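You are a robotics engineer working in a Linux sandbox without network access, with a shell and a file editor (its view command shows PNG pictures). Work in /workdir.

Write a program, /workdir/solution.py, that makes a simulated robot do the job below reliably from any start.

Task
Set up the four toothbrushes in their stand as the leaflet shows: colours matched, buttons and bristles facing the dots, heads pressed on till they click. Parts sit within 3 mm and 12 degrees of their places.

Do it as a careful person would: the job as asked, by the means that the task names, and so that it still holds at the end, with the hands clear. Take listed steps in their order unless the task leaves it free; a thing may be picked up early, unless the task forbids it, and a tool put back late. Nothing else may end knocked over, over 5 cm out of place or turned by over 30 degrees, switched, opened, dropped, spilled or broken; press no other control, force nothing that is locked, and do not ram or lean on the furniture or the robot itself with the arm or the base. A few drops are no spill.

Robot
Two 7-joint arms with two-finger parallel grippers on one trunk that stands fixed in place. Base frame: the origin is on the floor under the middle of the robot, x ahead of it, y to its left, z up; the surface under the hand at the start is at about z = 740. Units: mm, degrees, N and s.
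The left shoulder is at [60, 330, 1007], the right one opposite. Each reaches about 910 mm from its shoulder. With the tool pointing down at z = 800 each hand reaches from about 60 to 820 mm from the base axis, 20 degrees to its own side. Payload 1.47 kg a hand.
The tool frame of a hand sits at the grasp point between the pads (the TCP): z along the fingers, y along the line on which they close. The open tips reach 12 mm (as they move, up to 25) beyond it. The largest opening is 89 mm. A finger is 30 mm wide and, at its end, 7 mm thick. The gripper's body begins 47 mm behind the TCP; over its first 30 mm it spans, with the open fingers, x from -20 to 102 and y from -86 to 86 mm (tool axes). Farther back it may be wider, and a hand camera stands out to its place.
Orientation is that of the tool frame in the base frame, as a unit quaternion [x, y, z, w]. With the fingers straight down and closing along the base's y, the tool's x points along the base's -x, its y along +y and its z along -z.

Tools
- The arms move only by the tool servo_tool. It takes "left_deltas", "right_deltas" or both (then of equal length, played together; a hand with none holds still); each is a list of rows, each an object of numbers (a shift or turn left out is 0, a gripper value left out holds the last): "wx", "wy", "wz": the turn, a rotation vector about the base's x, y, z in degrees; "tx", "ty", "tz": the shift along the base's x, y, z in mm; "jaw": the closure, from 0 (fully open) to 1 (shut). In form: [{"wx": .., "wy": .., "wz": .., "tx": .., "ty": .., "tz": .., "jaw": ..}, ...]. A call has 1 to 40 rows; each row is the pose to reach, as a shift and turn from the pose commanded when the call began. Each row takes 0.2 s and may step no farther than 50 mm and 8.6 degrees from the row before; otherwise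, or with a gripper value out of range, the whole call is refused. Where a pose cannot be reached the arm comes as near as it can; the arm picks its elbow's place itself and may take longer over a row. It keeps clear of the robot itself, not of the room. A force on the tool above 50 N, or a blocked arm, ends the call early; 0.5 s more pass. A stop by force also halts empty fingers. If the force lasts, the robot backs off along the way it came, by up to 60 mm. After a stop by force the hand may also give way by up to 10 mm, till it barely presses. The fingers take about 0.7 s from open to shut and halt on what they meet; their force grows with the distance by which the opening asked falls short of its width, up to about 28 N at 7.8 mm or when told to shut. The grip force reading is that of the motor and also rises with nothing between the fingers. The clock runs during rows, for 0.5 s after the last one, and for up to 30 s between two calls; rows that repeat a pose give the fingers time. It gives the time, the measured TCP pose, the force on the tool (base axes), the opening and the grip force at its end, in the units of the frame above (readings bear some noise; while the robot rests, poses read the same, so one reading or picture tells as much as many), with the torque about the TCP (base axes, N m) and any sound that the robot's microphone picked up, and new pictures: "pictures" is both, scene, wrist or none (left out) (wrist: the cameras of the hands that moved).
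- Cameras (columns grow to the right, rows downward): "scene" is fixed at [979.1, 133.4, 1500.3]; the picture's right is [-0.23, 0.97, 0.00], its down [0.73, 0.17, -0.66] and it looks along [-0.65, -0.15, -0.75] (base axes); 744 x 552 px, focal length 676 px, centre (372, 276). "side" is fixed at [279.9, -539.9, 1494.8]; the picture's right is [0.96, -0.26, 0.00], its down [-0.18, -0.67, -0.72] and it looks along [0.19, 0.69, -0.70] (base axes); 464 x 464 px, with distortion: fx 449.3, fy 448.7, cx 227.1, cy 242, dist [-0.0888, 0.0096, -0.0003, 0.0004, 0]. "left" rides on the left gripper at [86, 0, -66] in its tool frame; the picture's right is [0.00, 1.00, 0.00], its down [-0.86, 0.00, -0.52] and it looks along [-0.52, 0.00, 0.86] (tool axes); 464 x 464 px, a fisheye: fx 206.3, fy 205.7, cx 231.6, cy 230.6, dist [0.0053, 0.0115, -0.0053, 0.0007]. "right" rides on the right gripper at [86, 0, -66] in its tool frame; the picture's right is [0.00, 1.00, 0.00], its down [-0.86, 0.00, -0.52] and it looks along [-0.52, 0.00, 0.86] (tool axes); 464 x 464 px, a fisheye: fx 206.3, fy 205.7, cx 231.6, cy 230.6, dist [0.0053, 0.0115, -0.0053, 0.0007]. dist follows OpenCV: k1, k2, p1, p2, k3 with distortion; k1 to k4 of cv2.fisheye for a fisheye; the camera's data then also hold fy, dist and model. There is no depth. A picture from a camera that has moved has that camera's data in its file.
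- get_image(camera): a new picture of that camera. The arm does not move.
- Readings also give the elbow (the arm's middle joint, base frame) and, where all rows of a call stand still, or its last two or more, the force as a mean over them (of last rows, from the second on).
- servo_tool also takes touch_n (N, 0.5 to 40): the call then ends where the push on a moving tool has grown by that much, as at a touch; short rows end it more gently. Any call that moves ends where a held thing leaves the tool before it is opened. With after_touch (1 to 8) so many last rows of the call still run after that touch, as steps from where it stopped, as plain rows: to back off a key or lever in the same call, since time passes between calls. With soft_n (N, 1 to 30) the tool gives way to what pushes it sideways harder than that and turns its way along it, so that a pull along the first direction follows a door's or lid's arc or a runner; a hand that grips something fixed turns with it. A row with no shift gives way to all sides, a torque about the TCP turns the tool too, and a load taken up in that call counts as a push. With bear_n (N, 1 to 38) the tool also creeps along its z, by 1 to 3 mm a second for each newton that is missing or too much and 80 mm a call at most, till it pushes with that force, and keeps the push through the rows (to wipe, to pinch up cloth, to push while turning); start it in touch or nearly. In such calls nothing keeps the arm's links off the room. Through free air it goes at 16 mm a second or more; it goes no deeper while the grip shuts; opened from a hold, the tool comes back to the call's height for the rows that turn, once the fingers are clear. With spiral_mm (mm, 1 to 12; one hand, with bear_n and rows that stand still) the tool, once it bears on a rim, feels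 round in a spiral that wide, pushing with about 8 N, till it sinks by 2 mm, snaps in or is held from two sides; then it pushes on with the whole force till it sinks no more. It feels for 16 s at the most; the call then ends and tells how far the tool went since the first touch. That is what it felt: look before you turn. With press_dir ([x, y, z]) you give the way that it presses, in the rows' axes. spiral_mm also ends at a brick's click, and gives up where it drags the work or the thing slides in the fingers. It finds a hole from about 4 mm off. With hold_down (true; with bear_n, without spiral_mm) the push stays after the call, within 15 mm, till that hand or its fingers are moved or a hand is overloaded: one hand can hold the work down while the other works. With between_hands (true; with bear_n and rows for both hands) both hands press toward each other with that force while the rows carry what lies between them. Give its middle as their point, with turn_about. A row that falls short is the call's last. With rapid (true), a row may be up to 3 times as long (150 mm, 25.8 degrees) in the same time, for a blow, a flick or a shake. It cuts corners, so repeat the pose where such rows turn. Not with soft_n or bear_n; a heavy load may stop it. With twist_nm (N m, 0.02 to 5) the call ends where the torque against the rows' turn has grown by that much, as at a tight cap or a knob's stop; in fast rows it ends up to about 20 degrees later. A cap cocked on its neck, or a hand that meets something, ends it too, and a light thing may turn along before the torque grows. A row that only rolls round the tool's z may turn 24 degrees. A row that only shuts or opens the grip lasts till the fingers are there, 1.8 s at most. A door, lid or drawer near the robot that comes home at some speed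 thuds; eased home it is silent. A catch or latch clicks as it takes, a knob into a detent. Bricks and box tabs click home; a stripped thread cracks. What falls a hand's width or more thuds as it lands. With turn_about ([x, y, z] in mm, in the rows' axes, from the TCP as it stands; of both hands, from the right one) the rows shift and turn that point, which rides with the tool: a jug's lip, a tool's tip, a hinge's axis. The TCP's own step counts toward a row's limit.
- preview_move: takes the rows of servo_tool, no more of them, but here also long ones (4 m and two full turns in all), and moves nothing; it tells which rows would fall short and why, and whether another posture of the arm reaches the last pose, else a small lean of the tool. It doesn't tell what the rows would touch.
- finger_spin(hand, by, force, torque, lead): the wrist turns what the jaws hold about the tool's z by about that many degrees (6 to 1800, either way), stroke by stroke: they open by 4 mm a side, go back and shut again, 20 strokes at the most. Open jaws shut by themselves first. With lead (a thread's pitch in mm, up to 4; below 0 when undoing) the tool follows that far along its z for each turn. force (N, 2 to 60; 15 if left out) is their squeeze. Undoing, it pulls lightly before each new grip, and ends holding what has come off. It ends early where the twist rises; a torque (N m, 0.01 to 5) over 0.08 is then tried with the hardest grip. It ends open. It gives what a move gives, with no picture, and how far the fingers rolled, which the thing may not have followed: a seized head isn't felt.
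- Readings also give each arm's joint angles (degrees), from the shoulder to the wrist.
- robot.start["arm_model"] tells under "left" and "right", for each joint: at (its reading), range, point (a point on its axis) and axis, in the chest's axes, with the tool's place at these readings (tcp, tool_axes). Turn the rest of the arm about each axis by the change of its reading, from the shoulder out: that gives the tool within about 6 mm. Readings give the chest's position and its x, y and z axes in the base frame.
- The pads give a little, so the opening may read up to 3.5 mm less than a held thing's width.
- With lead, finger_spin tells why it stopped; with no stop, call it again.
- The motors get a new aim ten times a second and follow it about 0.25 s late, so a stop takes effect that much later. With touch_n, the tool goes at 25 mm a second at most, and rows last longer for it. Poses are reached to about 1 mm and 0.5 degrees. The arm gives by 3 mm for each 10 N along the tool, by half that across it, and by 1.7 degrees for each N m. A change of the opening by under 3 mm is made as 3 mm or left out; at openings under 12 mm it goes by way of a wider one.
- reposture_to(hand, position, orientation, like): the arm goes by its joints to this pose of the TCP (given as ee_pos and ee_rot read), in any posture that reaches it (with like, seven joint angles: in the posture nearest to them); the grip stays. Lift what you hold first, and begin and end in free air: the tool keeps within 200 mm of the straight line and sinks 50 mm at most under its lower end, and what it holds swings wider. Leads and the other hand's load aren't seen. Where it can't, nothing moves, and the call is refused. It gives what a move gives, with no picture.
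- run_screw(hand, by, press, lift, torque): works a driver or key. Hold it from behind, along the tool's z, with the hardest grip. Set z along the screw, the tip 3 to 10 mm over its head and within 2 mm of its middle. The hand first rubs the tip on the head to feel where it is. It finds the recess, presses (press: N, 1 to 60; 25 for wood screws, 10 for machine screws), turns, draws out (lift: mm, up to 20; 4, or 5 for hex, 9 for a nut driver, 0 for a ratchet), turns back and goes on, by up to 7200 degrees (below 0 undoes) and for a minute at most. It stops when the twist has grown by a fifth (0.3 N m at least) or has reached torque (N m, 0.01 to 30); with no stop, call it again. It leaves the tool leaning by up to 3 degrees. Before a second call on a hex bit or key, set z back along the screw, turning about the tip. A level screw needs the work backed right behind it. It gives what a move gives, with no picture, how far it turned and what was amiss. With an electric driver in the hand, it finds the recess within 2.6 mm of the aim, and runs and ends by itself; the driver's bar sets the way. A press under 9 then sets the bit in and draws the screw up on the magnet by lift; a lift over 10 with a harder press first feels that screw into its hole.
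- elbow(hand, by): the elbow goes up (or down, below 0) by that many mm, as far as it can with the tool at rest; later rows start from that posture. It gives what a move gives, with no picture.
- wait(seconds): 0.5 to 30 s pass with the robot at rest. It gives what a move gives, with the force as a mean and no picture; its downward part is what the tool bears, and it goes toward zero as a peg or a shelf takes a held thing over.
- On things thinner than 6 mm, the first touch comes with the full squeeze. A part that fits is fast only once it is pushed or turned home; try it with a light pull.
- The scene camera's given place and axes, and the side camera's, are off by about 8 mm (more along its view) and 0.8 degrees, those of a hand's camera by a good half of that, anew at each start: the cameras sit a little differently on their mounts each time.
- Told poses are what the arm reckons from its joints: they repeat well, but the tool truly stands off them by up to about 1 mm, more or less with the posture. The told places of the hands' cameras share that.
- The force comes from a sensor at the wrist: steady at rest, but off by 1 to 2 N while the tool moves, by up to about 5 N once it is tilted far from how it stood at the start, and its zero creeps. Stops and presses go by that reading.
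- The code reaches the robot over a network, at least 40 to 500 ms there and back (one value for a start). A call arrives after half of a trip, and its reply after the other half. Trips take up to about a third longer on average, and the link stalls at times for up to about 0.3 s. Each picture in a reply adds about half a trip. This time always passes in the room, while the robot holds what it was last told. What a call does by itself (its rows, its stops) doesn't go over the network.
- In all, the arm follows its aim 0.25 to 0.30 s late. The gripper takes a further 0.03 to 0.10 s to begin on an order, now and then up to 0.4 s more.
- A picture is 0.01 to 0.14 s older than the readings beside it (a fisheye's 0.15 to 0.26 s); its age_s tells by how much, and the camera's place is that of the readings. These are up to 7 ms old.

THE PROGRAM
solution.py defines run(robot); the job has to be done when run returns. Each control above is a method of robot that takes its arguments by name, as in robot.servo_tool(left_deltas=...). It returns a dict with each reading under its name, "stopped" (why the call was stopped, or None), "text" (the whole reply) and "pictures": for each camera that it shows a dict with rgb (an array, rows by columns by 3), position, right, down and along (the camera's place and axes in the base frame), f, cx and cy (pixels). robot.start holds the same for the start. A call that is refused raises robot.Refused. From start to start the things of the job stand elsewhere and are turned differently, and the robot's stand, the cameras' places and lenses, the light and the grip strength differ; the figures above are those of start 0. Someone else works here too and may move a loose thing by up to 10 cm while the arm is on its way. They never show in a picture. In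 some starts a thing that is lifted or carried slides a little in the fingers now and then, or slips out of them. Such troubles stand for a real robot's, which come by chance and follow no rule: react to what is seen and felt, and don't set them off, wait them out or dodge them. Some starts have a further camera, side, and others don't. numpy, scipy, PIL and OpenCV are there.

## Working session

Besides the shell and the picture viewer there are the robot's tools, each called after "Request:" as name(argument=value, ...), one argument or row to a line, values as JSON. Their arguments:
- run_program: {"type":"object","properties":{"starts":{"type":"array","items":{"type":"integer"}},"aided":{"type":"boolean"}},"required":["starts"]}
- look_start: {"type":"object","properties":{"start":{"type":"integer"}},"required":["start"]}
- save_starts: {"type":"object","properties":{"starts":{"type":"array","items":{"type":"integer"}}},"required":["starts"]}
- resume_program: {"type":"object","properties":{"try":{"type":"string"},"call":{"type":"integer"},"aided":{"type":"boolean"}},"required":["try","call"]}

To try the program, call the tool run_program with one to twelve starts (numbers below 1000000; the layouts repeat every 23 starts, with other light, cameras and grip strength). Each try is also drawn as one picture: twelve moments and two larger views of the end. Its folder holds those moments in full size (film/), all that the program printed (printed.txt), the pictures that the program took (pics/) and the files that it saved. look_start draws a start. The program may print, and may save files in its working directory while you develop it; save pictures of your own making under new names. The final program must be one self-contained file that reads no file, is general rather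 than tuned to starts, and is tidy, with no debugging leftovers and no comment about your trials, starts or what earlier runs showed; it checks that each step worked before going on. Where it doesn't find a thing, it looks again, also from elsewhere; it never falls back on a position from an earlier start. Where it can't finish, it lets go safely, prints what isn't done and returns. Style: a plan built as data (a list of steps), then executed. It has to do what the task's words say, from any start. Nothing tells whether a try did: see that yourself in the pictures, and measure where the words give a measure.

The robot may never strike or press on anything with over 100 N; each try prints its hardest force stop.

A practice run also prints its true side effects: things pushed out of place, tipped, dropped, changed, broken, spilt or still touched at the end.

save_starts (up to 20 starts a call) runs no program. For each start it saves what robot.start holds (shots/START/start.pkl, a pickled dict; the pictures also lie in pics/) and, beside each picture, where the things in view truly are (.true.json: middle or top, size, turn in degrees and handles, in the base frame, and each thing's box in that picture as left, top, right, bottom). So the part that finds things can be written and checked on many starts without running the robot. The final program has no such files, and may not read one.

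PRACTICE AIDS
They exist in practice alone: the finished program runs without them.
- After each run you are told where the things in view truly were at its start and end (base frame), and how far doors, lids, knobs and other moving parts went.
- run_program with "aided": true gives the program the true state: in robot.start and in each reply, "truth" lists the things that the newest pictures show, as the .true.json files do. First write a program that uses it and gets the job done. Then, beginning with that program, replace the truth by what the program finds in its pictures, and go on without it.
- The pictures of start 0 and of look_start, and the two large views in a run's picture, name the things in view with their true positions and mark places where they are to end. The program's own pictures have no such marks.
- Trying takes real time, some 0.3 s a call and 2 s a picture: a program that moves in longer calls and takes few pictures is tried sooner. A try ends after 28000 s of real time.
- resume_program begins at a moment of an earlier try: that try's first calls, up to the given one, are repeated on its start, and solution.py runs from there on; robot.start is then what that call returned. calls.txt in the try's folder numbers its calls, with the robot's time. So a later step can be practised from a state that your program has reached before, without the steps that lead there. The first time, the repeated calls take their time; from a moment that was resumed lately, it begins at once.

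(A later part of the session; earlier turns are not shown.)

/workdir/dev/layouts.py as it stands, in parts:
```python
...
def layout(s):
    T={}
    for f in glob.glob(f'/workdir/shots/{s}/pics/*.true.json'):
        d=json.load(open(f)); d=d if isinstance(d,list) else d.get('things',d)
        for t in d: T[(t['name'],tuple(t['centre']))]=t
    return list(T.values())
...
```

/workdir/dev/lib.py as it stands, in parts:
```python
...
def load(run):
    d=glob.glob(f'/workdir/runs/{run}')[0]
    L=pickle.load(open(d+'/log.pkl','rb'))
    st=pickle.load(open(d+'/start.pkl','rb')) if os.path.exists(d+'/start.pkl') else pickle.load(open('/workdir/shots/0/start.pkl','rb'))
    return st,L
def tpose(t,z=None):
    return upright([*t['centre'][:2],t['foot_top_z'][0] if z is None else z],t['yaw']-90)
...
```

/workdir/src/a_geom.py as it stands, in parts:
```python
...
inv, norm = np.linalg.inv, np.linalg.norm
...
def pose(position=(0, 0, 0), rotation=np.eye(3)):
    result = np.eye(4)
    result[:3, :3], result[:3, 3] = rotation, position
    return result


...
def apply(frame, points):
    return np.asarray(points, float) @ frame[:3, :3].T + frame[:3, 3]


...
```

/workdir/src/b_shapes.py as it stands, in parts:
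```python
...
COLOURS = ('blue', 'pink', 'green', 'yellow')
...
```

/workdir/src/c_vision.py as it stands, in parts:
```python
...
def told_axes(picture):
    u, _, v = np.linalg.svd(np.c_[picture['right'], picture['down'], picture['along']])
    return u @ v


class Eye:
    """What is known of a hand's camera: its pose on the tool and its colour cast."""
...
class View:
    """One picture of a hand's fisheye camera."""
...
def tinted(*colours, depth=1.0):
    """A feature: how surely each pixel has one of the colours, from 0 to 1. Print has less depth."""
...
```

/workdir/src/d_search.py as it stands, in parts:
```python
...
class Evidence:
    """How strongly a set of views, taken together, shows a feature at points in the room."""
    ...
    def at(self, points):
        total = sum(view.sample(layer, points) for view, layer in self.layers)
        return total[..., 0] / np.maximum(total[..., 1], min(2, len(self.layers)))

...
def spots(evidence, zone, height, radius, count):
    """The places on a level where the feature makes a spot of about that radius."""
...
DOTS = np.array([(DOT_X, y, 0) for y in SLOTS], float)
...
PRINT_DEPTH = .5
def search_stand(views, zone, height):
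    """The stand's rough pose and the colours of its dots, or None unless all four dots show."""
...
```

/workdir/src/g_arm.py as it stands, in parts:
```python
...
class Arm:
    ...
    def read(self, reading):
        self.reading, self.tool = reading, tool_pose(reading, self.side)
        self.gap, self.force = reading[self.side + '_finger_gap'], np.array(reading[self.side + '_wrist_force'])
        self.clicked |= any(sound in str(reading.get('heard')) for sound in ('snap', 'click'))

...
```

Request:
run_program(
  starts=[1,3,4,5,7,13,16,18,19,20,21,22],
  aided=true,
)

```text
start 1: the program ran to its end; ended at 48 s after 14 calls; force stops 0; side effects: none; picture: runs/009_start1/film.png
truly, at the start (base frame, mm): toothbrush stand middle [695.0, -47.0, 770.0], turned 149.0 degrees; blue toothbrush handle middle [568.0, 117.0, 818.0], turned -63.0 degrees; blue marker ring middle [725.0, -223.0, 764.0], turned -88.0 degrees; pink toothbrush handle middle [719.0, 208.0, 818.0], turned -118.0 degrees; pink marker ring middle [660.0, -225.0, 764.0], turned -88.0 degrees; green toothbrush handle middle [656.0, 150.0, 818.0], turned -88.0 degrees; green marker ring middle [723.0, -163.0, 764.0], turned -88.0 degrees; yellow toothbrush handle middle [589.0, 203.0, 818.0], turned -38.0 degrees; yellow marker ring middle [658.0, -165.0, 764.0], turned -88.0 degrees; new brush head middle [560.0, 2.0, 789.0], turned -88.0 degrees; new brush head middle [562.0, -65.0, 789.0], turned -53.0 degrees; new brush head middle [565.0, -127.0, 789.0], turned -113.0 degrees; new brush head middle [567.0, -194.0, 789.0], turned -73.0 degrees
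truly, at the end (base frame, mm): toothbrush stand middle [695.0, -47.0, 770.0], turned 149.0 degrees; blue toothbrush handle middle [568.0, 117.0, 818.0], turned -63.0 degrees; blue marker ring middle [725.0, -223.0, 764.0], turned -88.0 degrees; pink toothbrush handle middle [719.0, 208.0, 818.0], turned -118.0 degrees; pink marker ring middle [660.0, -225.0, 764.0], turned -88.0 degrees; green toothbrush handle middle [656.0, 150.0, 818.0], turned -88.0 degrees; green marker ring middle [723.0, -163.0, 764.0], turned -88.0 degrees; yellow toothbrush handle middle [589.0, 203.0, 818.0], turned -38.0 degrees; yellow marker ring middle [658.0, -165.0, 764.0], turned -88.0 degrees; new brush head middle [560.0, 2.0, 789.0], turned -88.0 degrees; new brush head middle [562.0, -65.0, 789.0], turned -53.0 degrees; new brush head middle [565.0, -127.0, 789.0], turned -113.0 degrees; new brush head middle [567.0, -194.0, 789.0], turned -73.0 degrees; funnel crown middle [565.0, 611.0, 746.0], turned -90.0 degrees; boat funnel middle [645.0, 535.0, 762.0], turned -90.0 degrees; boat funnel middle [645.0, 590.0, 762.0], turned -90.0 degrees
[687.35236422 -53.18306105 788.        ]
left 8.6 [497. -49. 978.   0.   0.  -1.] [  53.   22.  -15.   88.    6.   72. -144.]
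left 12.0 [629.   5. 957.   0.   0.  59.] [ 42.  42. -22.  61.  15.  80. -98.]
left 15.9 [613. -32. 948.  -0.  -0. 139.] [ 53.  46. -37.  60.  26.  81. -20.]
left 20.5 [629.  -9. 953.   0.  -0.  28.] [  41.   43.  -18.   59.   12.   79. -126.]
left 23.1 [558. 102. 958.  -0.  -0.   6.] [  42.   16.  -20.  100.    6.   65. -153.]
right 29.9 [498. -32. 977.  -0.   0.  -6.] [  81.   17.  -53.  101.   15.   69. -150.]
right 33.3 [677. -80. 958.   0.  -0. -66.] [  46.   52.  -50.   54.   37.   87. -107.]
right 37.2 [ 629.  -56.  948.    0.   -0. -146.] [ 63.  50. -65.  71.  45.  84. -30.]
right 41.8 [642. -81. 953.  -0.   0. -36.] [  53.   42.  -48.   71.   30.   79. -136.]
right 44.4 [ 562. -189.  958.    0.   -0.  -15.] [  66.   17.  -56.  106.   16.   66. -160.]

start 3: the program ran to its end; ended at 49 s after 14 calls; force stops 0; side effects: none; picture: runs/009_start3/film.png
truly, at the start (base frame, mm): toothbrush stand middle [619.0, 92.0, 770.0], turned 55.0 degrees; blue toothbrush handle middle [502.0, 209.0, 818.0], turned -68.0 degrees; blue marker ring middle [629.0, -143.0, 764.0], turned -93.0 degrees; pink toothbrush handle middle [661.0, 286.0, 818.0], turned -123.0 degrees; pink marker ring middle [564.0, -140.0, 764.0], turned -93.0 degrees; green toothbrush handle middle [593.0, 234.0, 818.0], turned -93.0 degrees; green marker ring middle [632.0, -83.0, 764.0], turned -93.0 degrees; yellow toothbrush handle middle [531.0, 292.0, 818.0], turned -43.0 degrees; yellow marker ring middle [567.0, -80.0, 764.0], turned -93.0 degrees; new brush head middle [484.0, 94.0, 789.0], turned -93.0 degrees; new brush head middle [481.0, 28.0, 789.0], turned -58.0 degrees; new brush head middle [477.0, -35.0, 789.0], turned -118.0 degrees; new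 brush head middle [474.0, -101.0, 789.0], turned -78.0 degrees; grey work board middle [565.0, 70.0, 753.0], turned -93.0 degrees
truly, at the end (base frame, mm): toothbrush stand middle [619.0, 92.0, 770.0], turned 55.0 degrees; blue toothbrush handle middle [502.0, 209.0, 818.0], turned -68.0 degrees; blue marker ring middle [629.0, -143.0, 764.0], turned -93.0 degrees; pink toothbrush handle middle [661.0, 286.0, 818.0], turned -123.0 degrees; pink marker ring middle [564.0, -140.0, 764.0], turned -93.0 degrees; green toothbrush handle middle [593.0, 234.0, 818.0], turned -93.0 degrees; green marker ring middle [632.0, -83.0, 764.0], turned -93.0 degrees; yellow toothbrush handle middle [531.0, 292.0, 818.0], turned -43.0 degrees; yellow marker ring middle [567.0, -80.0, 764.0], turned -93.0 degrees; new brush head middle [484.0, 94.0, 789.0], turned -93.0 degrees; new brush head middle [481.0, 28.0, 789.0], turned -58.0 degrees; new brush head middle [477.0, -35.0, 789.0], turned -118.0 degrees; new brush head middle [474.0, -101.0, 789.0], turned -78.0 degrees; boat funnel middle [545.0, 685.0, 762.0], turned -90.0 degrees
[615.10207667 100.7901469  788.        ]
left 9.2 [427.  76. 978.  -0.   0.   8.] [ 138.   16. -109.  120.   16.   67. -151.]
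left 12.7 [660. 104. 958.  -0.  -0.  68.] [  54.   49.  -60.   67.   42.   85. -112.]
left 16.5 [557. 102. 948.   0.  -0. 148.] [ 85.  47. -84.  98.  48.  80. -38.]
left 21.2 [569. 128. 953.  -0.   0.  38.] [  75.   30.  -66.   98.   30.   71. -140.]
left 23.9 [492. 229. 958.  -0.   0.  19.] [ 118.   14. -109.  123.   15.   63. -160.]
right 31.0 [427.  75. 978.   0.  -0.   8.] [  33.   15.   17.   97.   -5.   68. -137.]
right 34.5 [595.  60. 958.  -0.  -0. -52.] [ 33.  42.   5.  58.  -4.  80. -90.]
right 38.4 [ 560.   84.  948.    0.   -0. -132.] [ 44.  38.  -6.  66.   4.  76. -10.]
right 43.0 [578.  62. 953.   0.  -0. -22.] [  30.   38.   11.   66.   -7.   76. -117.]
right 45.7 [485. -69. 958.   0.  -0.   0.] [  18.    6.   15.  111.   -2.   63. -147.]

start 4: the program ran to its end; ended at 44 s after 14 calls; force stops 0; side effects: none; picture: runs/009_start4/film.png
truly, at the start (base frame, mm): toothbrush stand middle [600.0, -46.0, 770.0], turned -90.0 degrees; blue toothbrush handle middle [484.0, 78.0, 818.0], turned -65.0 degrees; blue marker ring middle [632.0, -266.0, 764.0], turned -90.0 degrees; pink toothbrush handle middle [638.0, 164.0, 818.0], turned -120.0 degrees; pink marker ring middle [567.0, -267.0, 764.0], turned -90.0 degrees; green toothbrush handle middle [574.0, 108.0, 818.0], turned -90.0 degrees; green marker ring middle [631.0, -206.0, 764.0], turned -90.0 degrees; yellow toothbrush handle middle [508.0, 163.0, 818.0], turned -40.0 degrees; yellow marker ring middle [566.0, -207.0, 764.0], turned -90.0 degrees; new brush head middle [473.0, -38.0, 789.0], turned -90.0 degrees; new brush head middle [474.0, -104.0, 789.0], turned -55.0 degrees; new brush head middle [474.0, -167.0, 789.0], turned -115.0 degrees; new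 brush head middle [475.0, -233.0, 789.0], turned -75.0 degrees; grey work board middle [555.0, -57.0, 753.0], turned -90.0 degrees
truly, at the end (base frame, mm): toothbrush stand middle [600.0, -46.0, 770.0], turned -90.0 degrees; blue toothbrush handle middle [484.0, 78.0, 818.0], turned -65.0 degrees; blue marker ring middle [632.0, -266.0, 764.0], turned -90.0 degrees; pink toothbrush handle middle [638.0, 164.0, 818.0], turned -120.0 degrees; pink marker ring middle [567.0, -267.0, 764.0], turned -90.0 degrees; green toothbrush handle middle [574.0, 108.0, 818.0], turned -90.0 degrees; green marker ring middle [631.0, -206.0, 764.0], turned -90.0 degrees; yellow toothbrush handle middle [508.0, 163.0, 818.0], turned -40.0 degrees; yellow marker ring middle [566.0, -207.0, 764.0], turned -90.0 degrees; new brush head middle [473.0, -38.0, 789.0], turned -90.0 degrees; new brush head middle [474.0, -104.0, 789.0], turned -55.0 degrees; new brush head middle [474.0, -167.0, 789.0], turned -115.0 degrees; new brush head middle [475.0, -233.0, 789.0], turned -75.0 degrees; boat funnel middle [545.0, 535.0, 762.0], turned -90.0 degrees; funnel crown middle [465.0, 611.0, 746.0], turned -90.0 degrees; boat funnel middle [545.0, 590.0, 762.0], turned -90.0 degrees
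[598. -46. 788.]
left 7.9 [409. -30. 978.  -0.  -0.  -5.] [  35.    6.   11.  108.   -1.   66. -138.]
left 11.1 [609. -29. 958.  -0.   0.  55.] [ 34.  40.  -2.  61.   2.  79. -93.]
left 14.8 [542. -32. 948.  -0.  -0. 135.] [ 47.  27. -13.  84.   6.  69. -12.]
left 19.2 [559.  -9. 953.   0.   0.  25.] [  32.   27.    3.   83.   -1.   70. -120.]
left 21.6 [469. 115. 958.   0.  -0.   4.] [  25.   -1.    3.  120.    0.   61. -148.]
right 28.0 [408. -39. 978.   0.  -0.  -3.] [  86.   -5.  -45.  119.   -4.   64. -135.]
right 31.1 [643. -45. 958.   0.  -0. -62.] [  53.   46.  -48.   64.   33.   83. -108.]
right 34.7 [ 540.  -53.  947.    0.   -0. -142.] [ 85.  37. -72.  97.  36.  73. -32.]
right 39.0 [554. -78. 953.   0.  -0. -32.] [  71.   25.  -52.   97.   21.   68. -135.]
right 41.3 [ 471. -186.  958.    0.   -0.  -13.] [  77.  -10.  -55.  125.  -10.   61. -140.]

start 5: the program ran to its end; ended at 44 s after 14 calls; force stops 0; side effects: none; picture: runs/009_start5/film.png
truly, at the start (base frame, mm): toothbrush stand middle [613.0, 78.0, 770.0], turned -124.0 degrees; blue toothbrush handle middle [509.0, 212.0, 818.0], turned -64.0 degrees; blue marker ring middle [658.0, -131.0, 764.0], turned -89.0 degrees; pink toothbrush handle middle [663.0, 299.0, 818.0], turned -119.0 degrees; pink marker ring middle [593.0, -132.0, 764.0], turned -89.0 degrees; green toothbrush handle middle [599.0, 243.0, 818.0], turned -89.0 degrees; green marker ring middle [657.0, -71.0, 764.0], turned -89.0 degrees; yellow toothbrush handle middle [533.0, 297.0, 818.0], turned -39.0 degrees; yellow marker ring middle [592.0, -72.0, 764.0], turned -89.0 degrees; new brush head middle [498.0, 97.0, 789.0], turned -89.0 degrees; new brush head middle [499.0, 31.0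, 789.0], turned -54.0 degrees; new brush head middle [500.0, -32.0, 789.0], turned -114.0 degrees; new brush head middle [500.0, -98.0, 789.0], turned -74.0 degrees; grey work board middle [581.0, 78.0, 753.0], turned -89.0 degrees
truly, at the end (base frame, mm): toothbrush stand middle [613.0, 78.0, 770.0], turned -124.0 degrees; blue toothbrush handle middle [509.0, 212.0, 818.0], turned -64.0 degrees; blue marker ring middle [658.0, -131.0, 764.0], turned -89.0 degrees; pink toothbrush handle middle [663.0, 299.0, 818.0], turned -119.0 degrees; pink marker ring middle [593.0, -132.0, 764.0], turned -89.0 degrees; green toothbrush handle middle [599.0, 243.0, 818.0], turned -89.0 degrees; green marker ring middle [657.0, -71.0, 764.0], turned -89.0 degrees; yellow toothbrush handle middle [533.0, 297.0, 818.0], turned -39.0 degrees; yellow marker ring middle [592.0, -72.0, 764.0], turned -89.0 degrees; new brush head middle [498.0, 97.0, 789.0], turned -89.0 degrees; new brush head middle [499.0, 31.0, 789.0], turned -54.0 degrees; new brush head middle [500.0, -32.0, 789.0], turned -114.0 degrees; new brush head middle [500.0, -98.0, 789.0], turned -74.0 degrees; boat funnel middle [595.0, 635.0, 762.0], turned -90.0 degrees; funnel crown middle [515.0, 711.0, 746.0], turned -90.0 degrees; boat funnel middle [595.0, 690.0, 762.0], turned -90.0 degrees
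[616.04173596  83.26116504 788.        ]
left 8.4 [427.  63. 978.   0.  -0.   6.] [ 137.   14. -106.  119.   14.   66. -149.]
left 11.4 [661.  85. 958.  -0.   0.  66.] [  53.   51.  -60.   63.   43.   86. -111.]
left 15.1 [558.  87. 948.  -0.  -0. 146.] [ 85.  48. -82.  95.  48.  81. -38.]
left 19.3 [570. 112. 953.  -0.  -0.  36.] [  75.   32.  -65.   96.   30.   72. -141.]
left 21.5 [492. 215. 958.  -0.  -0.  17.] [ 119.   13. -108.  122.   14.   62. -159.]
right 27.7 [428.  61. 978.  -0.  -0.   7.] [  48.   12.   -1.  100.    0.   68. -140.]
right 30.7 [595.  43. 958.   0.   0. -53.] [ 43.  40. -13.  63.   8.  78. -96.]
right 34.4 [ 560.   67.  948.    0.    0. -133.] [ 55.  38. -26.  71.  16.  75. -17.]
right 38.6 [578.  45. 953.  -0.   0. -23.] [  41.   36.   -7.   70.    4.   75. -123.]
right 40.8 [486. -84. 958.  -0.  -0.  -1.] [  38.    5.   -8.  113.    1.   62. -149.]

start 7: the program crashed; ended at 6 s after 2 calls; force stops 0; side effects: none; picture: runs/009_start7/film.png
truly, at the start (base frame, mm): toothbrush stand middle [693.0, -34.0, 770.0], turned -85.0 degrees; blue toothbrush handle middle [567.0, 80.0, 818.0], turned -60.0 degrees; blue marker ring middle [743.0, -250.0, 764.0], turned -85.0 degrees; pink toothbrush handle middle [713.0, 179.0, 818.0], turned -115.0 degrees; pink marker ring middle [679.0, -256.0, 764.0], turned -85.0 degrees; green toothbrush handle middle [654.0, 118.0, 818.0], turned -85.0 degrees; green marker ring middle [738.0, -190.0, 764.0], turned -85.0 degrees; yellow toothbrush handle middle [584.0, 167.0, 818.0], turned -35.0 degrees; yellow marker ring middle [673.0, -196.0, 764.0], turned -85.0 degrees; new brush head middle [566.0, -35.0, 789.0], turned -85.0 degrees; new brush head middle [572.0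, -101.0, 789.0], turned -50.0 degrees; new brush head middle [578.0, -164.0, 789.0], turned -110.0 degrees; new brush head middle [584.0, -230.0, 789.0], turned -70.0 degrees; grey work board middle [649.0, -48.0, 753.0], turned -85.0 degrees
truly, at the end (base frame, mm): toothbrush stand middle [693.0, -34.0, 770.0], turned -85.0 degrees; blue toothbrush handle middle [567.0, 80.0, 818.0], turned -60.0 degrees; blue marker ring middle [743.0, -250.0, 764.0], turned -85.0 degrees; pink toothbrush handle middle [713.0, 179.0, 818.0], turned -115.0 degrees; pink marker ring middle [679.0, -256.0, 764.0], turned -85.0 degrees; green toothbrush handle middle [654.0, 118.0, 818.0], turned -85.0 degrees; green marker ring middle [738.0, -190.0, 764.0], turned -85.0 degrees; yellow toothbrush handle middle [584.0, 167.0, 818.0], turned -35.0 degrees; yellow marker ring middle [673.0, -196.0, 764.0], turned -85.0 degrees; new brush head middle [566.0, -35.0, 789.0], turned -85.0 degrees; new brush head middle [572.0, -101.0, 789.0], turned -50.0 degrees; new brush head middle [578.0, -164.0, 789.0], turned -110.0 degrees; new brush head middle [584.0, -230.0, 789.0], turned -70.0 degrees; grey work board middle [649.0, -48.0, 753.0], turned -85.0 degrees; toothbrush leaflet middle [927.0, -99.0, 873.0], turned -89.0 degrees
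None
Traceback (most recent call last):
  File "solution.py", line 909, in run
    f=search_stand([v],ZONE,788); print(f and f[0][:3,3]); stand=f[0]
                                                                 ~^^^
TypeError: 'NoneType' object is not subscriptable

start 13: the program ran to its end; ended at 45 s after 14 calls; force stops 0; side effects: none; picture: runs/009_start13/film.png
truly, at the start (base frame, mm): toothbrush stand middle [555.0, -83.0, 770.0], turned 140.0 degrees; blue toothbrush handle middle [424.0, 55.0, 818.0], turned -63.0 degrees; blue marker ring middle [582.0, -284.0, 764.0], turned -88.0 degrees; pink toothbrush handle middle [575.0, 146.0, 818.0], turned -118.0 degrees; pink marker ring middle [517.0, -287.0, 764.0], turned -88.0 degrees; green toothbrush handle middle [512.0, 88.0, 818.0], turned -88.0 degrees; green marker ring middle [580.0, -224.0, 764.0], turned -88.0 degrees; yellow toothbrush handle middle [445.0, 141.0, 818.0], turned -38.0 degrees; yellow marker ring middle [515.0, -227.0, 764.0], turned -88.0 degrees; new brush head middle [416.0, -61.0, 789.0], turned -88.0 degrees; new brush head middle [419.0, -127.0, 789.0], turned -53.0 degrees; new brush head middle [421.0, -190.0, 789.0], turned -113.0 degrees; new brush head middle [424.0, -256.0, 789.0], turned -73.0 degrees; grey work board middle [499.0, -77.0, 753.0], turned -88.0 degrees; toothbrush leaflet middle [777.0, -200.0, 873.0], turned -92.0 degrees
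truly, at the end (base frame, mm): toothbrush stand middle [555.0, -83.0, 770.0], turned 140.0 degrees; blue toothbrush handle middle [424.0, 55.0, 818.0], turned -63.0 degrees; blue marker ring middle [582.0, -284.0, 764.0], turned -88.0 degrees; pink toothbrush handle middle [575.0, 146.0, 818.0], turned -118.0 degrees; pink marker ring middle [517.0, -287.0, 764.0], turned -88.0 degrees; green toothbrush handle middle [512.0, 88.0, 818.0], turned -88.0 degrees; green marker ring middle [580.0, -224.0, 764.0], turned -88.0 degrees; yellow toothbrush handle middle [445.0, 141.0, 818.0], turned -38.0 degrees; yellow marker ring middle [515.0, -227.0, 764.0], turned -88.0 degrees; new brush head middle [416.0, -61.0, 789.0], turned -88.0 degrees; new brush head middle [419.0, -127.0, 789.0], turned -53.0 degrees; new brush head middle [421.0, -190.0, 789.0], turned -113.0 degrees; new brush head middle [424.0, -256.0, 789.0], turned -73.0 degrees; boat funnel middle [495.0, 485.0, 762.0], turned -90.0 degrees; boat funnel middle [495.0, 540.0, 762.0], turned -90.0 degrees; funnel crown middle [415.0, 561.0, 746.0], turned -90.0 degrees
[551.93915334 -84.26029227 788.        ]
left 8.6 [364. -51. 978.   0.  -0. -10.] [  68.    3.  -17.  112.    1.   65. -139.]
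left 11.8 [580. -82. 958.   0.  -0.  50.] [  52.   45.  -26.   57.   18.   81. -100.]
left 15.3 [497. -65. 948.  -0.   0. 130.] [ 76.  30. -44.  88.  22.  71. -22.]
left 19.7 [516. -44. 953.   0.  -0.  20.] [  60.   26.  -26.   87.   12.   69. -128.]
left 22.1 [422.  88. 958.   0.  -0.  -1.] [  60.   -6.  -26.  125.   -3.   61. -145.]
right 28.4 [362. -73. 978.   0.   0.  -3.] [  70.  -16.  -27.  130.   -8.   65. -130.]
right 31.6 [596. -84. 958.  -0.  -0. -63.] [  54.   29.  -38.   86.   18.   71. -103.]
right 35.3 [ 493.  -90.  948.   -0.    0. -143.] [ 80.  10. -54. 113.   9.  62. -14.]
right 39.7 [ 508. -115.  953.    0.    0.  -33.] [  67.    8.  -44.  112.    6.   62. -126.]
right 42.1 [ 427. -218.  958.   -0.   -0.  -16.] [  65.  -23.  -44.  134.  -17.   63. -132.]

start 16: the program ran to its end; ended at 50 s after 14 calls; force stops 0; side effects: none; picture: runs/009_start16/film.png
truly, at the start (base frame, mm): toothbrush stand middle [523.0, -23.0, 770.0], turned 85.0 degrees; blue toothbrush handle middle [450.0, 114.0, 818.0], turned -63.0 degrees; blue marker ring middle [607.0, -226.0, 764.0], turned -88.0 degrees; pink toothbrush handle middle [602.0, 204.0, 818.0], turned -118.0 degrees; pink marker ring middle [542.0, -228.0, 764.0], turned -88.0 degrees; green toothbrush handle middle [539.0, 147.0, 818.0], turned -88.0 degrees; green marker ring middle [605.0, -166.0, 764.0], turned -88.0 degrees; yellow toothbrush handle middle [472.0, 199.0, 818.0], turned -38.0 degrees; yellow marker ring middle [540.0, -168.0, 764.0], turned -88.0 degrees; new brush head middle [442.0, -2.0, 789.0], turned -88.0 degrees; new brush head middle [445.0, -68.0, 789.0], turned -53.0 degrees; new brush head middle [447.0, -131.0, 789.0], turned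 -113.0 degrees; new brush head middle [449.0, -197.0, 789.0], turned -73.0 degrees; grey work board middle [525.0, -19.0, 753.0], turned -88.0 degrees
truly, at the end (base frame, mm): toothbrush stand middle [523.0, -23.0, 770.0], turned 85.0 degrees; blue toothbrush handle middle [450.0, 114.0, 818.0], turned -63.0 degrees; blue marker ring middle [607.0, -226.0, 764.0], turned -88.0 degrees; pink toothbrush handle middle [602.0, 204.0, 818.0], turned -118.0 degrees; pink marker ring middle [542.0, -228.0, 764.0], turned -88.0 degrees; green toothbrush handle middle [539.0, 147.0, 818.0], turned -88.0 degrees; green marker ring middle [605.0, -166.0, 764.0], turned -88.0 degrees; yellow toothbrush handle middle [472.0, 199.0, 818.0], turned -38.0 degrees; yellow marker ring middle [540.0, -168.0, 764.0], turned -88.0 degrees; new brush head middle [442.0, -2.0, 789.0], turned -88.0 degrees; new brush head middle [445.0, -68.0, 789.0], turned -53.0 degrees; new brush head middle [447.0, -131.0, 789.0], turned -113.0 degrees; new brush head middle [449.0, -197.0, 789.0], turned -73.0 degrees; boat funnel middle [545.0, 535.0, 762.0], turned -90.0 degrees; funnel crown middle [465.0, 611.0, 746.0], turned -90.0 degrees; boat funnel middle [545.0, 590.0, 762.0], turned -90.0 degrees
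[522.91957037 -19.31784856 788.        ]
left 9.7 [334.   4. 978.   0.  -0.  -7.] [  69.   -9.  -18.  125.   -3.   64. -134.]
left 13.3 [566. -28. 958.   0.   0.  53.] [  55.   33.  -28.   76.   16.   74. -100.]
left 17.3 [467.  -3. 948.  -0.   0. 133.] [ 80.  16. -45. 106.  12.  64. -17.]
left 22.0 [485.  19. 953.   0.   0.  23.] [  64.   13.  -30.  105.    7.   64. -126.]
left 24.7 [393. 142. 958.   0.  -0.   4.] [  65.  -19.  -33.  135.  -12.   62. -137.]
right 31.8 [333. -32. 978.  -0.  -0.   4.] [  63.  -13.  -15.  128.   -4.   65. -133.]
right 35.3 [567. -14. 958.  -0.   0. -56.] [ 51.  28. -25.  84.  12.  71. -99.]
right 39.5 [ 465.  -32.  948.    0.   -0. -136.] [ 70.   9. -36. 111.   6.  62. -12.]
right 44.2 [483. -55. 953.   0.   0. -26.] [  57.    8.  -25.  111.    4.   62. -124.]
right 47.0 [ 394. -171.  958.    0.    0.   -8.] [  59.  -22.  -31.  137.  -12.   63. -136.]

start 18: the program crashed; ended at 6 s after 2 calls; force stops 0; side effects: none; picture: runs/009_start18/film.png
truly, at the start (base frame, mm): toothbrush stand middle [553.0, 53.0, 770.0], turned 146.0 degrees; blue toothbrush handle middle [443.0, 239.0, 818.0], turned -68.0 degrees; blue marker ring middle [569.0, -113.0, 764.0], turned -93.0 degrees; pink toothbrush handle middle [603.0, 316.0, 818.0], turned -123.0 degrees; pink marker ring middle [504.0, -110.0, 764.0], turned -93.0 degrees; green toothbrush handle middle [535.0, 264.0, 818.0], turned -93.0 degrees; green marker ring middle [573.0, -53.0, 764.0], turned -93.0 degrees; yellow toothbrush handle middle [473.0, 323.0, 818.0], turned -43.0 degrees; yellow marker ring middle [508.0, -50.0, 764.0], turned -93.0 degrees; new brush head middle [425.0, 125.0, 789.0], turned -93.0 degrees; new brush head middle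 [422.0, 59.0, 789.0], turned -58.0 degrees; new brush head middle [418.0, -4.0, 789.0], turned -118.0 degrees; new brush head middle [414.0, -70.0, 789.0], turned -78.0 degrees; grey work board middle [506.0, 101.0, 753.0], turned -93.0 degrees; toothbrush leaflet middle [800.0, -48.0, 873.0], turned -89.0 degrees
truly, at the end (base frame, mm): toothbrush stand middle [553.0, 53.0, 770.0], turned 146.0 degrees; blue toothbrush handle middle [443.0, 239.0, 818.0], turned -68.0 degrees; blue marker ring middle [569.0, -113.0, 764.0], turned -93.0 degrees; pink toothbrush handle middle [603.0, 316.0, 818.0], turned -123.0 degrees; pink marker ring middle [504.0, -110.0, 764.0], turned -93.0 degrees; green toothbrush handle middle [535.0, 264.0, 818.0], turned -93.0 degrees; green marker ring middle [573.0, -53.0, 764.0], turned -93.0 degrees; yellow toothbrush handle middle [473.0, 323.0, 818.0], turned -43.0 degrees; yellow marker ring middle [508.0, -50.0, 764.0], turned -93.0 degrees; new brush head middle [425.0, 125.0, 789.0], turned -93.0 degrees; new brush head middle [422.0, 59.0, 789.0], turned -58.0 degrees; new brush head middle [418.0, -4.0, 789.0], turned -118.0 degrees; new brush head middle [414.0, -70.0, 789.0], turned -78.0 degrees; toothbrush leaflet middle [800.0, -48.0, 873.0], turned -89.0 degrees; grey work board middle [506.0, 101.0, 753.0], turned -93.0 degrees
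None
Traceback (most recent call last):
  File "solution.py", line 909, in run
    f=search_stand([v],ZONE,788); print(f and f[0][:3,3]); stand=f[0]
                                                                 ~^^^
TypeError: 'NoneType' object is not subscriptable

start 19: the program ran to its end; ended at 58 s after 16 calls; force stops 0; side effects: none; picture: runs/009_start19/film.png
truly, at the start (base frame, mm): toothbrush stand middle [685.0, -122.0, 770.0], turned -89.0 degrees; blue toothbrush handle middle [569.0, 2.0, 818.0], turned -64.0 degrees; blue marker ring middle [717.0, -342.0, 764.0], turned -89.0 degrees; pink toothbrush handle middle [723.0, 89.0, 818.0], turned -119.0 degrees; pink marker ring middle [652.0, -342.0, 764.0], turned -89.0 degrees; green toothbrush handle middle [658.0, 33.0, 818.0], turned -89.0 degrees; green marker ring middle [717.0, -282.0, 764.0], turned -89.0 degrees; yellow toothbrush handle middle [593.0, 87.0, 818.0], turned -39.0 degrees; yellow marker ring middle [652.0, -282.0, 764.0], turned -89.0 degrees; new brush head middle [558.0, -113.0, 789.0], turned -89.0 degrees; new brush head middle [559.0, -179.0, 789.0], turned -54.0 degrees; new brush head middle [559.0, -242.0, 789.0], turned -114.0 degrees; new brush head middle [560.0, -309.0, 789.0], turned -74.0 degrees; funnel crown middle [565.0, 611.0, 746.0], turned -90.0 degrees; funnel crown middle [565.0, 673.0, 746.0], turned -90.0 degrees; boat funnel middle [645.0, 535.0, 762.0], turned -90.0 degrees
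truly, at the end (base frame, mm): toothbrush stand middle [685.0, -122.0, 770.0], turned -89.0 degrees; blue toothbrush handle middle [569.0, 2.0, 818.0], turned -64.0 degrees; blue marker ring middle [717.0, -342.0, 764.0], turned -89.0 degrees; pink toothbrush handle middle [723.0, 89.0, 818.0], turned -119.0 degrees; pink marker ring middle [652.0, -342.0, 764.0], turned -89.0 degrees; green toothbrush handle middle [658.0, 33.0, 818.0], turned -89.0 degrees; green marker ring middle [717.0, -282.0, 764.0], turned -89.0 degrees; yellow toothbrush handle middle [593.0, 87.0, 818.0], turned -39.0 degrees; yellow marker ring middle [652.0, -282.0, 764.0], turned -89.0 degrees; new brush head middle [558.0, -113.0, 789.0], turned -89.0 degrees; new brush head middle [559.0, -179.0, 789.0], turned -54.0 degrees; new brush head middle [559.0, -242.0, 789.0], turned -114.0 degrees; new brush head middle [560.0, -309.0, 789.0], turned -74.0 degrees; funnel crown middle [565.0, 611.0, 746.0], turned -90.0 degrees; boat funnel middle [645.0, 535.0, 762.0], turned -90.0 degrees; boat funnel middle [645.0, 590.0, 762.0], turned -90.0 degrees
[ 680.89520345 -125.28617157  788.        ]
left 18.4 [ 492. -105.  978.    0.   -0.   -6.] [  10.   39.   54.   75.  -31.   81. -124.]
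left 21.9 [596. -38. 958.  -0.   0.  54.] [ 12.  44.  39.  63. -26.  81. -80.]
left 26.1 [576. -74. 948.   0.   0. 133.] [ 24.  42.  24.  63. -16.  78.  -1.]
left 30.8 [593. -52. 953.  -0.  -0.  24.] [  12.   47.   43.   61.  -30.   82. -107.]
left 33.3 [550.  45. 958.   0.  -0.   0.] [ -13.   29.   54.   93.  -24.   71. -134.]
right 40.5 [495. -86. 978.   0.  -0. -11.] [  84.    9.  -58.  109.    8.   66. -145.]
right 44.0 [ 687. -144.  958.   -0.    0.  -72.] [  44.   50.  -52.   60.   37.   85. -108.]
right 48.1 [ 623. -123.  948.    0.   -0. -152.] [ 66.  48. -71.  82.  45.  81. -34.]
right 52.8 [ 632. -149.  953.    0.   -0.  -42.] [  55.   36.  -52.   83.   29.   75. -138.]
right 55.3 [ 560. -247.  958.   -0.    0.  -22.] [  67.   15.  -63.  109.   15.   65. -160.]

start 20: the program ran to its end; ended at 44 s after 14 calls; force stops 0; side effects: none; picture: runs/009_start20/film.png
truly, at the start (base frame, mm): toothbrush stand middle [613.0, -135.0, 770.0], turned -54.0 degrees; blue toothbrush handle middle [483.0, 13.0, 818.0], turned -64.0 degrees; blue marker ring middle [631.0, -331.0, 764.0], turned -89.0 degrees; pink toothbrush handle middle [637.0, 99.0, 818.0], turned -119.0 degrees; pink marker ring middle [566.0, -331.0, 764.0], turned -89.0 degrees; green toothbrush handle middle [573.0, 44.0, 818.0], turned -89.0 degrees; green marker ring middle [631.0, -271.0, 764.0], turned -89.0 degrees; yellow toothbrush handle middle [507.0, 98.0, 818.0], turned -39.0 degrees; yellow marker ring middle [566.0, -271.0, 764.0], turned -89.0 degrees; new brush head middle [472.0, -102.0, 789.0], turned -89.0 degrees; new brush head middle [473.0, -168.0, 789.0], turned -54.0 degrees; new brush head middle [474.0, -231.0, 789.0], turned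 -114.0 degrees; new brush head middle [474.0, -298.0, 789.0], turned -74.0 degrees; grey work board middle [554.0, -121.0, 753.0], turned -89.0 degrees
truly, at the end (base frame, mm): toothbrush stand middle [613.0, -135.0, 770.0], turned -54.0 degrees; blue toothbrush handle middle [483.0, 13.0, 818.0], turned -64.0 degrees; blue marker ring middle [631.0, -331.0, 764.0], turned -89.0 degrees; pink toothbrush handle middle [637.0, 99.0, 818.0], turned -119.0 degrees; pink marker ring middle [566.0, -331.0, 764.0], turned -89.0 degrees; green toothbrush handle middle [573.0, 44.0, 818.0], turned -89.0 degrees; green marker ring middle [631.0, -271.0, 764.0], turned -89.0 degrees; yellow toothbrush handle middle [507.0, 98.0, 818.0], turned -39.0 degrees; yellow marker ring middle [566.0, -271.0, 764.0], turned -89.0 degrees; new brush head middle [472.0, -102.0, 789.0], turned -89.0 degrees; new brush head middle [473.0, -168.0, 789.0], turned -54.0 degrees; new brush head middle [474.0, -231.0, 789.0], turned -114.0 degrees; new brush head middle [474.0, -298.0, 789.0], turned -74.0 degrees; boat funnel middle [545.0, 485.0, 762.0], turned -90.0 degrees; funnel crown middle [465.0, 561.0, 746.0], turned -90.0 degrees; boat funnel middle [545.0, 540.0, 762.0], turned -90.0 degrees
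[ 618.89792333 -147.2098531   788.        ]
left 8.3 [ 432. -112.  978.    0.   -0.  -10.] [  53.   21.   -4.   88.    1.   71. -141.]
left 11.5 [571. -80. 958.  -0.   0.  50.] [ 46.  40. -13.  62.   8.  78. -96.]
left 15.1 [ 549. -114.  948.   -0.    0.  129.] [ 56.  44. -26.  60.  18.  79. -17.]
left 19.5 [568. -94. 953.   0.  -0.  19.] [  45.   42.  -10.   59.    7.   79. -124.]
left 21.8 [489.  31. 958.   0.   0.  -4.] [  42.   11.   -8.  105.    2.   64. -150.]
right 28.3 [ 433. -108.  978.   -0.   -0.  -12.] [  84.  -12.  -50.  123.  -10.   65. -129.]
right 31.4 [ 663. -154.  958.    0.   -0.  -72.] [  50.   43.  -53.   73.   34.   80. -109.]
right 35.0 [ 560. -145.  948.    0.   -0. -152.] [ 82.  37. -78. 102.  38.  73. -33.]
right 39.4 [ 571. -171.  953.   -0.   -0.  -42.] [  67.   22.  -58.  102.   20.   67. -135.]
right 41.6 [ 500. -265.  958.   -0.   -0.  -24.] [  76.  -10.  -64.  123.  -10.   62. -140.]

start 21: the program ran to its end; ended at 44 s after 14 calls; force stops 0; side effects: none; picture: runs/009_start21/film.png
truly, at the start (base frame, mm): toothbrush stand middle [563.0, -44.0, 770.0], turned 135.0 degrees; blue toothbrush handle middle [435.0, 92.0, 818.0], turned -65.0 degrees; blue marker ring middle [582.0, -253.0, 764.0], turned -90.0 degrees; pink toothbrush handle middle [590.0, 177.0, 818.0], turned -120.0 degrees; pink marker ring middle [517.0, -253.0, 764.0], turned -90.0 degrees; green toothbrush handle middle [525.0, 122.0, 818.0], turned -90.0 degrees; green marker ring middle [581.0, -193.0, 764.0], turned -90.0 degrees; yellow toothbrush handle middle [460.0, 177.0, 818.0], turned -40.0 degrees; yellow marker ring middle [516.0, -193.0, 764.0], turned -90.0 degrees; new brush head middle [424.0, -23.0, 789.0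], turned -90.0 degrees; new brush head middle [424.0, -90.0, 789.0], turned -55.0 degrees; new brush head middle [424.0, -152.0, 789.0], turned -115.0 degrees; new brush head middle [424.0, -219.0, 789.0], turned -75.0 degrees; grey work board middle [506.0, -43.0, 753.0], turned -90.0 degrees; toothbrush leaflet middle [791.0, -87.0, 873.0], turned -89.0 degrees
truly, at the end (base frame, mm): toothbrush stand middle [563.0, -44.0, 770.0], turned 135.0 degrees; blue toothbrush handle middle [435.0, 92.0, 818.0], turned -65.0 degrees; blue marker ring middle [582.0, -253.0, 764.0], turned -90.0 degrees; pink toothbrush handle middle [590.0, 177.0, 818.0], turned -120.0 degrees; pink marker ring middle [517.0, -253.0, 764.0], turned -90.0 degrees; green toothbrush handle middle [525.0, 122.0, 818.0], turned -90.0 degrees; green marker ring middle [581.0, -193.0, 764.0], turned -90.0 degrees; yellow toothbrush handle middle [460.0, 177.0, 818.0], turned -40.0 degrees; yellow marker ring middle [516.0, -193.0, 764.0], turned -90.0 degrees; new brush head middle [424.0, -23.0, 789.0], turned -90.0 degrees; new brush head middle [424.0, -90.0, 789.0], turned -55.0 degrees; new brush head middle [424.0, -152.0, 789.0], turned -115.0 degrees; new brush head middle [424.0, -219.0, 789.0], turned -75.0 degrees; boat funnel middle [495.0, 535.0, 762.0], turned -90.0 degrees; boat funnel middle [495.0, 590.0, 762.0], turned -90.0 degrees; funnel crown middle [415.0, 611.0, 746.0], turned -90.0 degrees
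[561.55208636 -47.1903326  788.        ]
left 8.4 [373. -24. 978.  -0.  -0.  -7.] [  50.    0.   -2.  115.    0.   65. -138.]
left 11.5 [606. -55. 958.   0.   0.  53.] [ 42.  45. -12.  54.   9.  82. -95.]
left 15.0 [506. -31. 948.  -0.   0. 133.] [ 62.  23. -28.  93.  11.  67. -15.]
left 19.3 [524.  -9. 953.   0.  -0.  23.] [  48.   21.  -14.   92.    5.   67. -124.]
left 21.6 [432. 117. 958.   0.   0.   3.] [  45.   -7.  -15.  126.   -2.   61. -146.]
right 27.9 [372. -45. 979.  -0.  -0.  -1.] [ 100.  -16.  -53.  125.  -15.   66. -125.]
right 30.9 [606. -45. 958.   0.  -0. -61.] [  65.   42.  -57.   77.   35.   79. -111.]
right 34.6 [ 504.  -55.  948.   -0.    0. -141.] [ 98.  40. -83. 104.  41.  75. -36.]
right 38.9 [519. -80. 953.  -0.  -0. -31.] [  85.   22.  -64.  105.   21.   66. -136.]
right 41.2 [ 435. -190.  958.    0.   -0.  -12.] [  87.  -27.  -60.  131.  -26.   66. -126.]

start 22: the program ran to its end; ended at 53 s after 16 calls; force stops 0; side effects: none; picture: runs/009_start22/film.png
truly, at the start (base frame, mm): toothbrush stand middle [690.0, -18.0, 770.0], turned -85.0 degrees; blue toothbrush handle middle [564.0, 96.0, 818.0], turned -60.0 degrees; blue marker ring middle [739.0, -235.0, 764.0], turned -85.0 degrees; pink toothbrush handle middle [711.0, 194.0, 818.0], turned -115.0 degrees; pink marker ring middle [674.0, -240.0, 764.0], turned -85.0 degrees; green toothbrush handle middle [651.0, 134.0, 818.0], turned -85.0 degrees; green marker ring middle [734.0, -175.0, 764.0], turned -85.0 degrees; yellow toothbrush handle middle [582.0, 183.0, 818.0], turned -35.0 degrees; yellow marker ring middle [669.0, -181.0, 764.0], turned -85.0 degrees; new brush head middle [562.0, -19.0, 789.0], turned -85.0 degrees; new brush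 head middle [568.0, -85.0, 789.0], turned -50.0 degrees; new brush head middle [574.0, -148.0, 789.0], turned -110.0 degrees; new brush head middle [579.0, -214.0, 789.0], turned -70.0 degrees; funnel crown middle [565.0, 661.0, 746.0], turned -90.0 degrees; funnel crown middle [565.0, 723.0, 746.0], turned -90.0 degrees; boat funnel middle [645.0, 640.0, 762.0], turned -90.0 degrees
truly, at the end (base frame, mm): toothbrush stand middle [690.0, -18.0, 770.0], turned -85.0 degrees; blue toothbrush handle middle [564.0, 96.0, 818.0], turned -60.0 degrees; blue marker ring middle [739.0, -235.0, 764.0], turned -85.0 degrees; pink toothbrush handle middle [711.0, 194.0, 818.0], turned -115.0 degrees; pink marker ring middle [674.0, -240.0, 764.0], turned -85.0 degrees; green toothbrush handle middle [651.0, 134.0, 818.0], turned -85.0 degrees; green marker ring middle [734.0, -175.0, 764.0], turned -85.0 degrees; yellow toothbrush handle middle [582.0, 183.0, 818.0], turned -35.0 degrees; yellow marker ring middle [669.0, -181.0, 764.0], turned -85.0 degrees; new brush head middle [562.0, -19.0, 789.0], turned -85.0 degrees; new brush head middle [568.0, -85.0, 789.0], turned -50.0 degrees; new brush head middle [574.0, -148.0, 789.0], turned -110.0 degrees; new brush head middle [579.0, -214.0, 789.0], turned -70.0 degrees; boat funnel middle [645.0, 585.0, 762.0], turned -90.0 degrees; funnel crown middle [565.0, 661.0, 746.0], turned -90.0 degrees; boat funnel middle [645.0, 640.0, 762.0], turned -90.0 degrees
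[693.76494932 -20.54153583 788.        ]
left 16.6 [504. -24. 978.   0.   0.   1.] [  15.   21.   29.   91.  -11.   71. -133.]
left 19.8 [650.  26. 958.  -0.  -0.  61.] [ 19.  43.  15.  58. -10.  80. -87.]
left 23.5 [636. -12. 948.  -0.   0. 141.] [29. 44.  2. 56. -2. 80. -8.]
left 27.8 [633.  22. 953.  -0.   0.  31.] [  15.   40.   21.   64.  -14.   78. -114.]
left 30.1 [565. 129. 958.   0.   0.   9.] [  -2.   16.   26.  100.   -8.   66. -144.]
right 36.6 [504.  -7. 978.  -0.   0.  -4.] [  77.   21.  -48.   96.   17.   71. -151.]
right 39.7 [667. -56. 958.   0.   0. -64.] [  47.   51.  -48.   54.   36.   87. -106.]
right 43.2 [ 636.  -26.  949.    0.   -0. -144.] [ 60.  53. -61.  63.  44.  86. -28.]
right 47.5 [649. -51. 953.   0.   0. -34.] [  51.   47.  -46.   63.   32.   82. -135.]
right 49.9 [ 568. -162.  958.    0.   -0.  -13.] [  65.   20.  -53.  102.   17.   67. -161.]
```

```bash
cd /workdir && ls runs/009_start7/pics runs/009_start18/pics && cat runs/009_start19/calls.txt | cut -c1-200 | head -8; python3 - <<'EOF'
import cv2,glob,numpy as np
ims=[cv2.imread(sorted(glob.glob(f'runs/009_start{s}/pics/*left.png'))[-1]) for s in (7,18)]
cv2.imwrite('v/a.png',cv2.resize(np.hstack(ims),None,fx=1.4,fy=1.4,interpolation=cv2.INTER_CUBIC))
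EOF
```

```text
runs/009_start18/pics:
000_left.json
000_left.png
000_right.json
000_right.png
000_scene.json
000_scene.png
000_side.json
000_side.png
002_left.json
002_left.png

runs/009_start7/pics:
000_left.json
000_left.png
000_right.json
000_right.png
000_scene.json
000_scene.png
000_side.json
000_side.png
002_left.json
002_left.png
1 3.0 s servo_tool
2 7.9 s servo_tool
3 12.8 s servo_tool
4 15.4 s servo_tool
5 18.4 s servo_tool
6 21.9 s servo_tool
7 26.1 s servo_tool
8 30.8 s servo_tool
```

View /workdir/v/a.png

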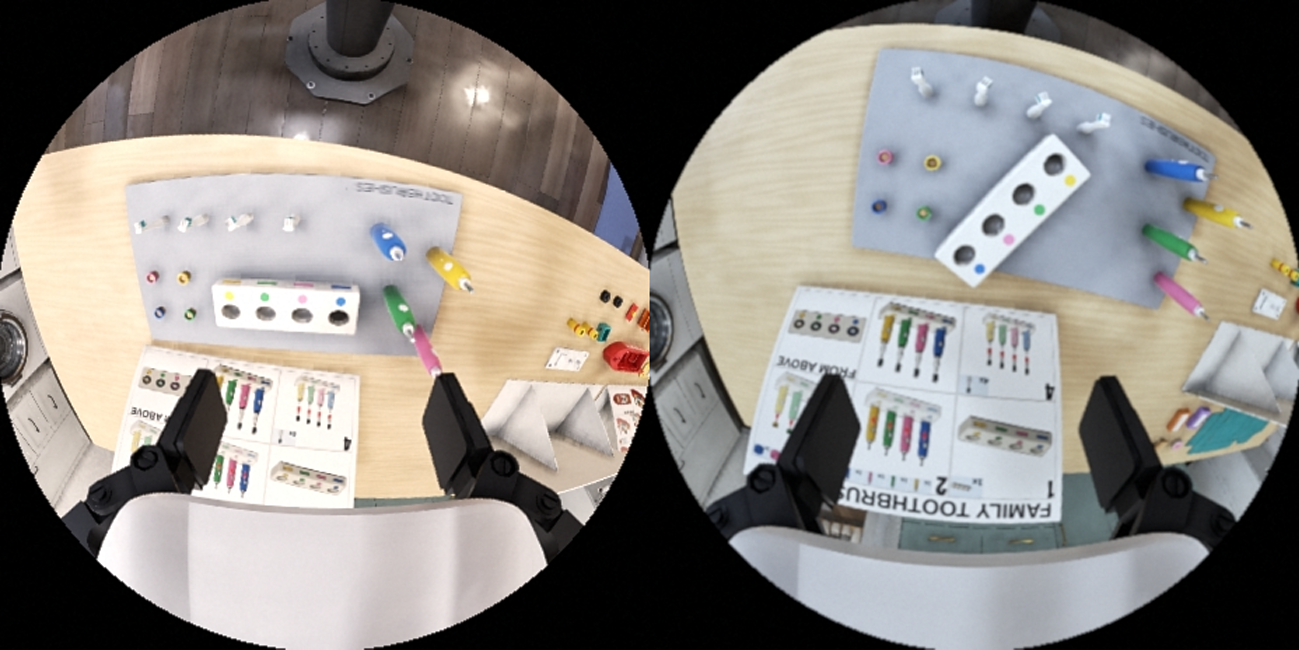

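```bash
cd /workdir && cat runs/009_start7/pics/002_left.json | head -c 600; cat >> dev/lib.py <<'EOF'

import json
def png_view(run,name,gap=88.8,eye=None):
    side=name.split('_')[1]; j=json.load(open(f'/workdir/runs/{run}/pics/{name}.json')); st=pickle.load(open(f'/workdir/runs/{run}/start.pkl','rb'))
    pic=dict(j); pic['rgb']=cv2.imread(f'/workdir/runs/{run}/pics/{name}.png')[...,::-1].copy(); e=eye or Eye(st,side)
    T=pose(pic['position'],told_axes(pic))@inv(e.told)
    return View({'pictures':{side:pic},side+'_ee_pos':T[:3,3],side+'_finger_gap':gap},e)
EOF
cat > dev/h5.py <<'EOF'
exec(open('dev/lib.py').read())
sys.path.insert(0,'dev'); from layouts import layout
ZONE=((300,900),(-450,450))
for s in (7,18,1,3,4,5,13,16,19,20,21,22):
    run=f'009_start{s}'; n=sorted(glob.glob(f'runs/{run}/pics/*left.png'))[1][-12:-4]; v=png_view(run,n)
    T=tpose([t for t in layout(s) if 'stand' in t['name']][0],788)
    tints=[Evidence([v],tinted(c,depth=PRINT_DEPTH)) for c in COLOURS]
    out=''
    for t,d in zip(tints,DOTS):
        sp=spots(t,ZONE,788,7,60); dd=norm(sp-apply(T,d),axis=1); out+=f' [{dd.argmin()} {dd.min():.0f} {t.at(sp[dd.argmin()][None])[0]:.2f}]'
    r=search_stand([v],ZONE,788); print(s,out,r and (r[0][:3,3]-T[:3,3],r[1]==list(COLOURS)))
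EOF
python3 dev/h5.py
```

```text
{"position": [497.4, -2.5, 1133.9], "right": [-0.1478, 0.989, 0.0022], "down": [0.8469, 0.1255, 0.5167], "along": [0.5109, 0.0782, -0.8561], "f": 206.3, "cx": 231.6, "cy": 230.6, "fy": 205.7, "dist": [0.0053, 0.0115, -0.0053, 0.0007], "model": "fisheye", "age_s": 0.169}7  [0 4 1.00] [3 4 1.00] [0 4 1.00] [8 23 0.96] None
18  [0 7 1.00] [5 129 1.00] [0 9 1.00] [52 10 0.35] None
1  [1 10 1.00] [0 10 1.00] [0 10 1.00] [1 9 1.00] (array([-7.65, -6.18,  0.  ]), True)
3  [0 9 1.00] [0 9 1.00] [0 8 1.00] [0 10 1.00] (array([-1.9 ,  8.79,  0.  ]), True)
4  [0 3 1.00] [0 3 1.00] [0 2 1.00] [0 2 1.00] (array([-2.92, -2.68,  0.  ]), True)
5  [0 6 1.00] [0 6 1.00] [0 5 1.00] [0 6 1.00] (array([3.04, 5.26, 0.  ]), True)
13  [0 4 1.00] [0 2 1.00] [0 1 1.00] [0 0 1.00] (array([-1.7 , -0.47,  0.  ]), True)
16  [0 3 1.00] [0 5 1.00] [0 5 1.00] [0 5 0.95] (array([-0.08,  3.68,  0.  ]), True)
19  [0 5 1.00] [0 6 1.00] [0 7 1.00] [1 6 1.00] (array([-4.1 , -3.29,  0.  ]), True)
20  [0 12 1.00] [0 13 1.00] [0 15 1.00] [6 18 1.00] (array([  7.04, -14.26,   0.  ]), True)
21  [0 5 1.00] [0 4 1.00] [0 4 1.00] [0 3 1.00] (array([-3.45, -1.19,  0.  ]), True)
22  [1 3 1.00] [0 5 1.00] [0 4 1.00] [0 3 1.00] (array([ 3.76, -2.54,  0.  ]), True)
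```

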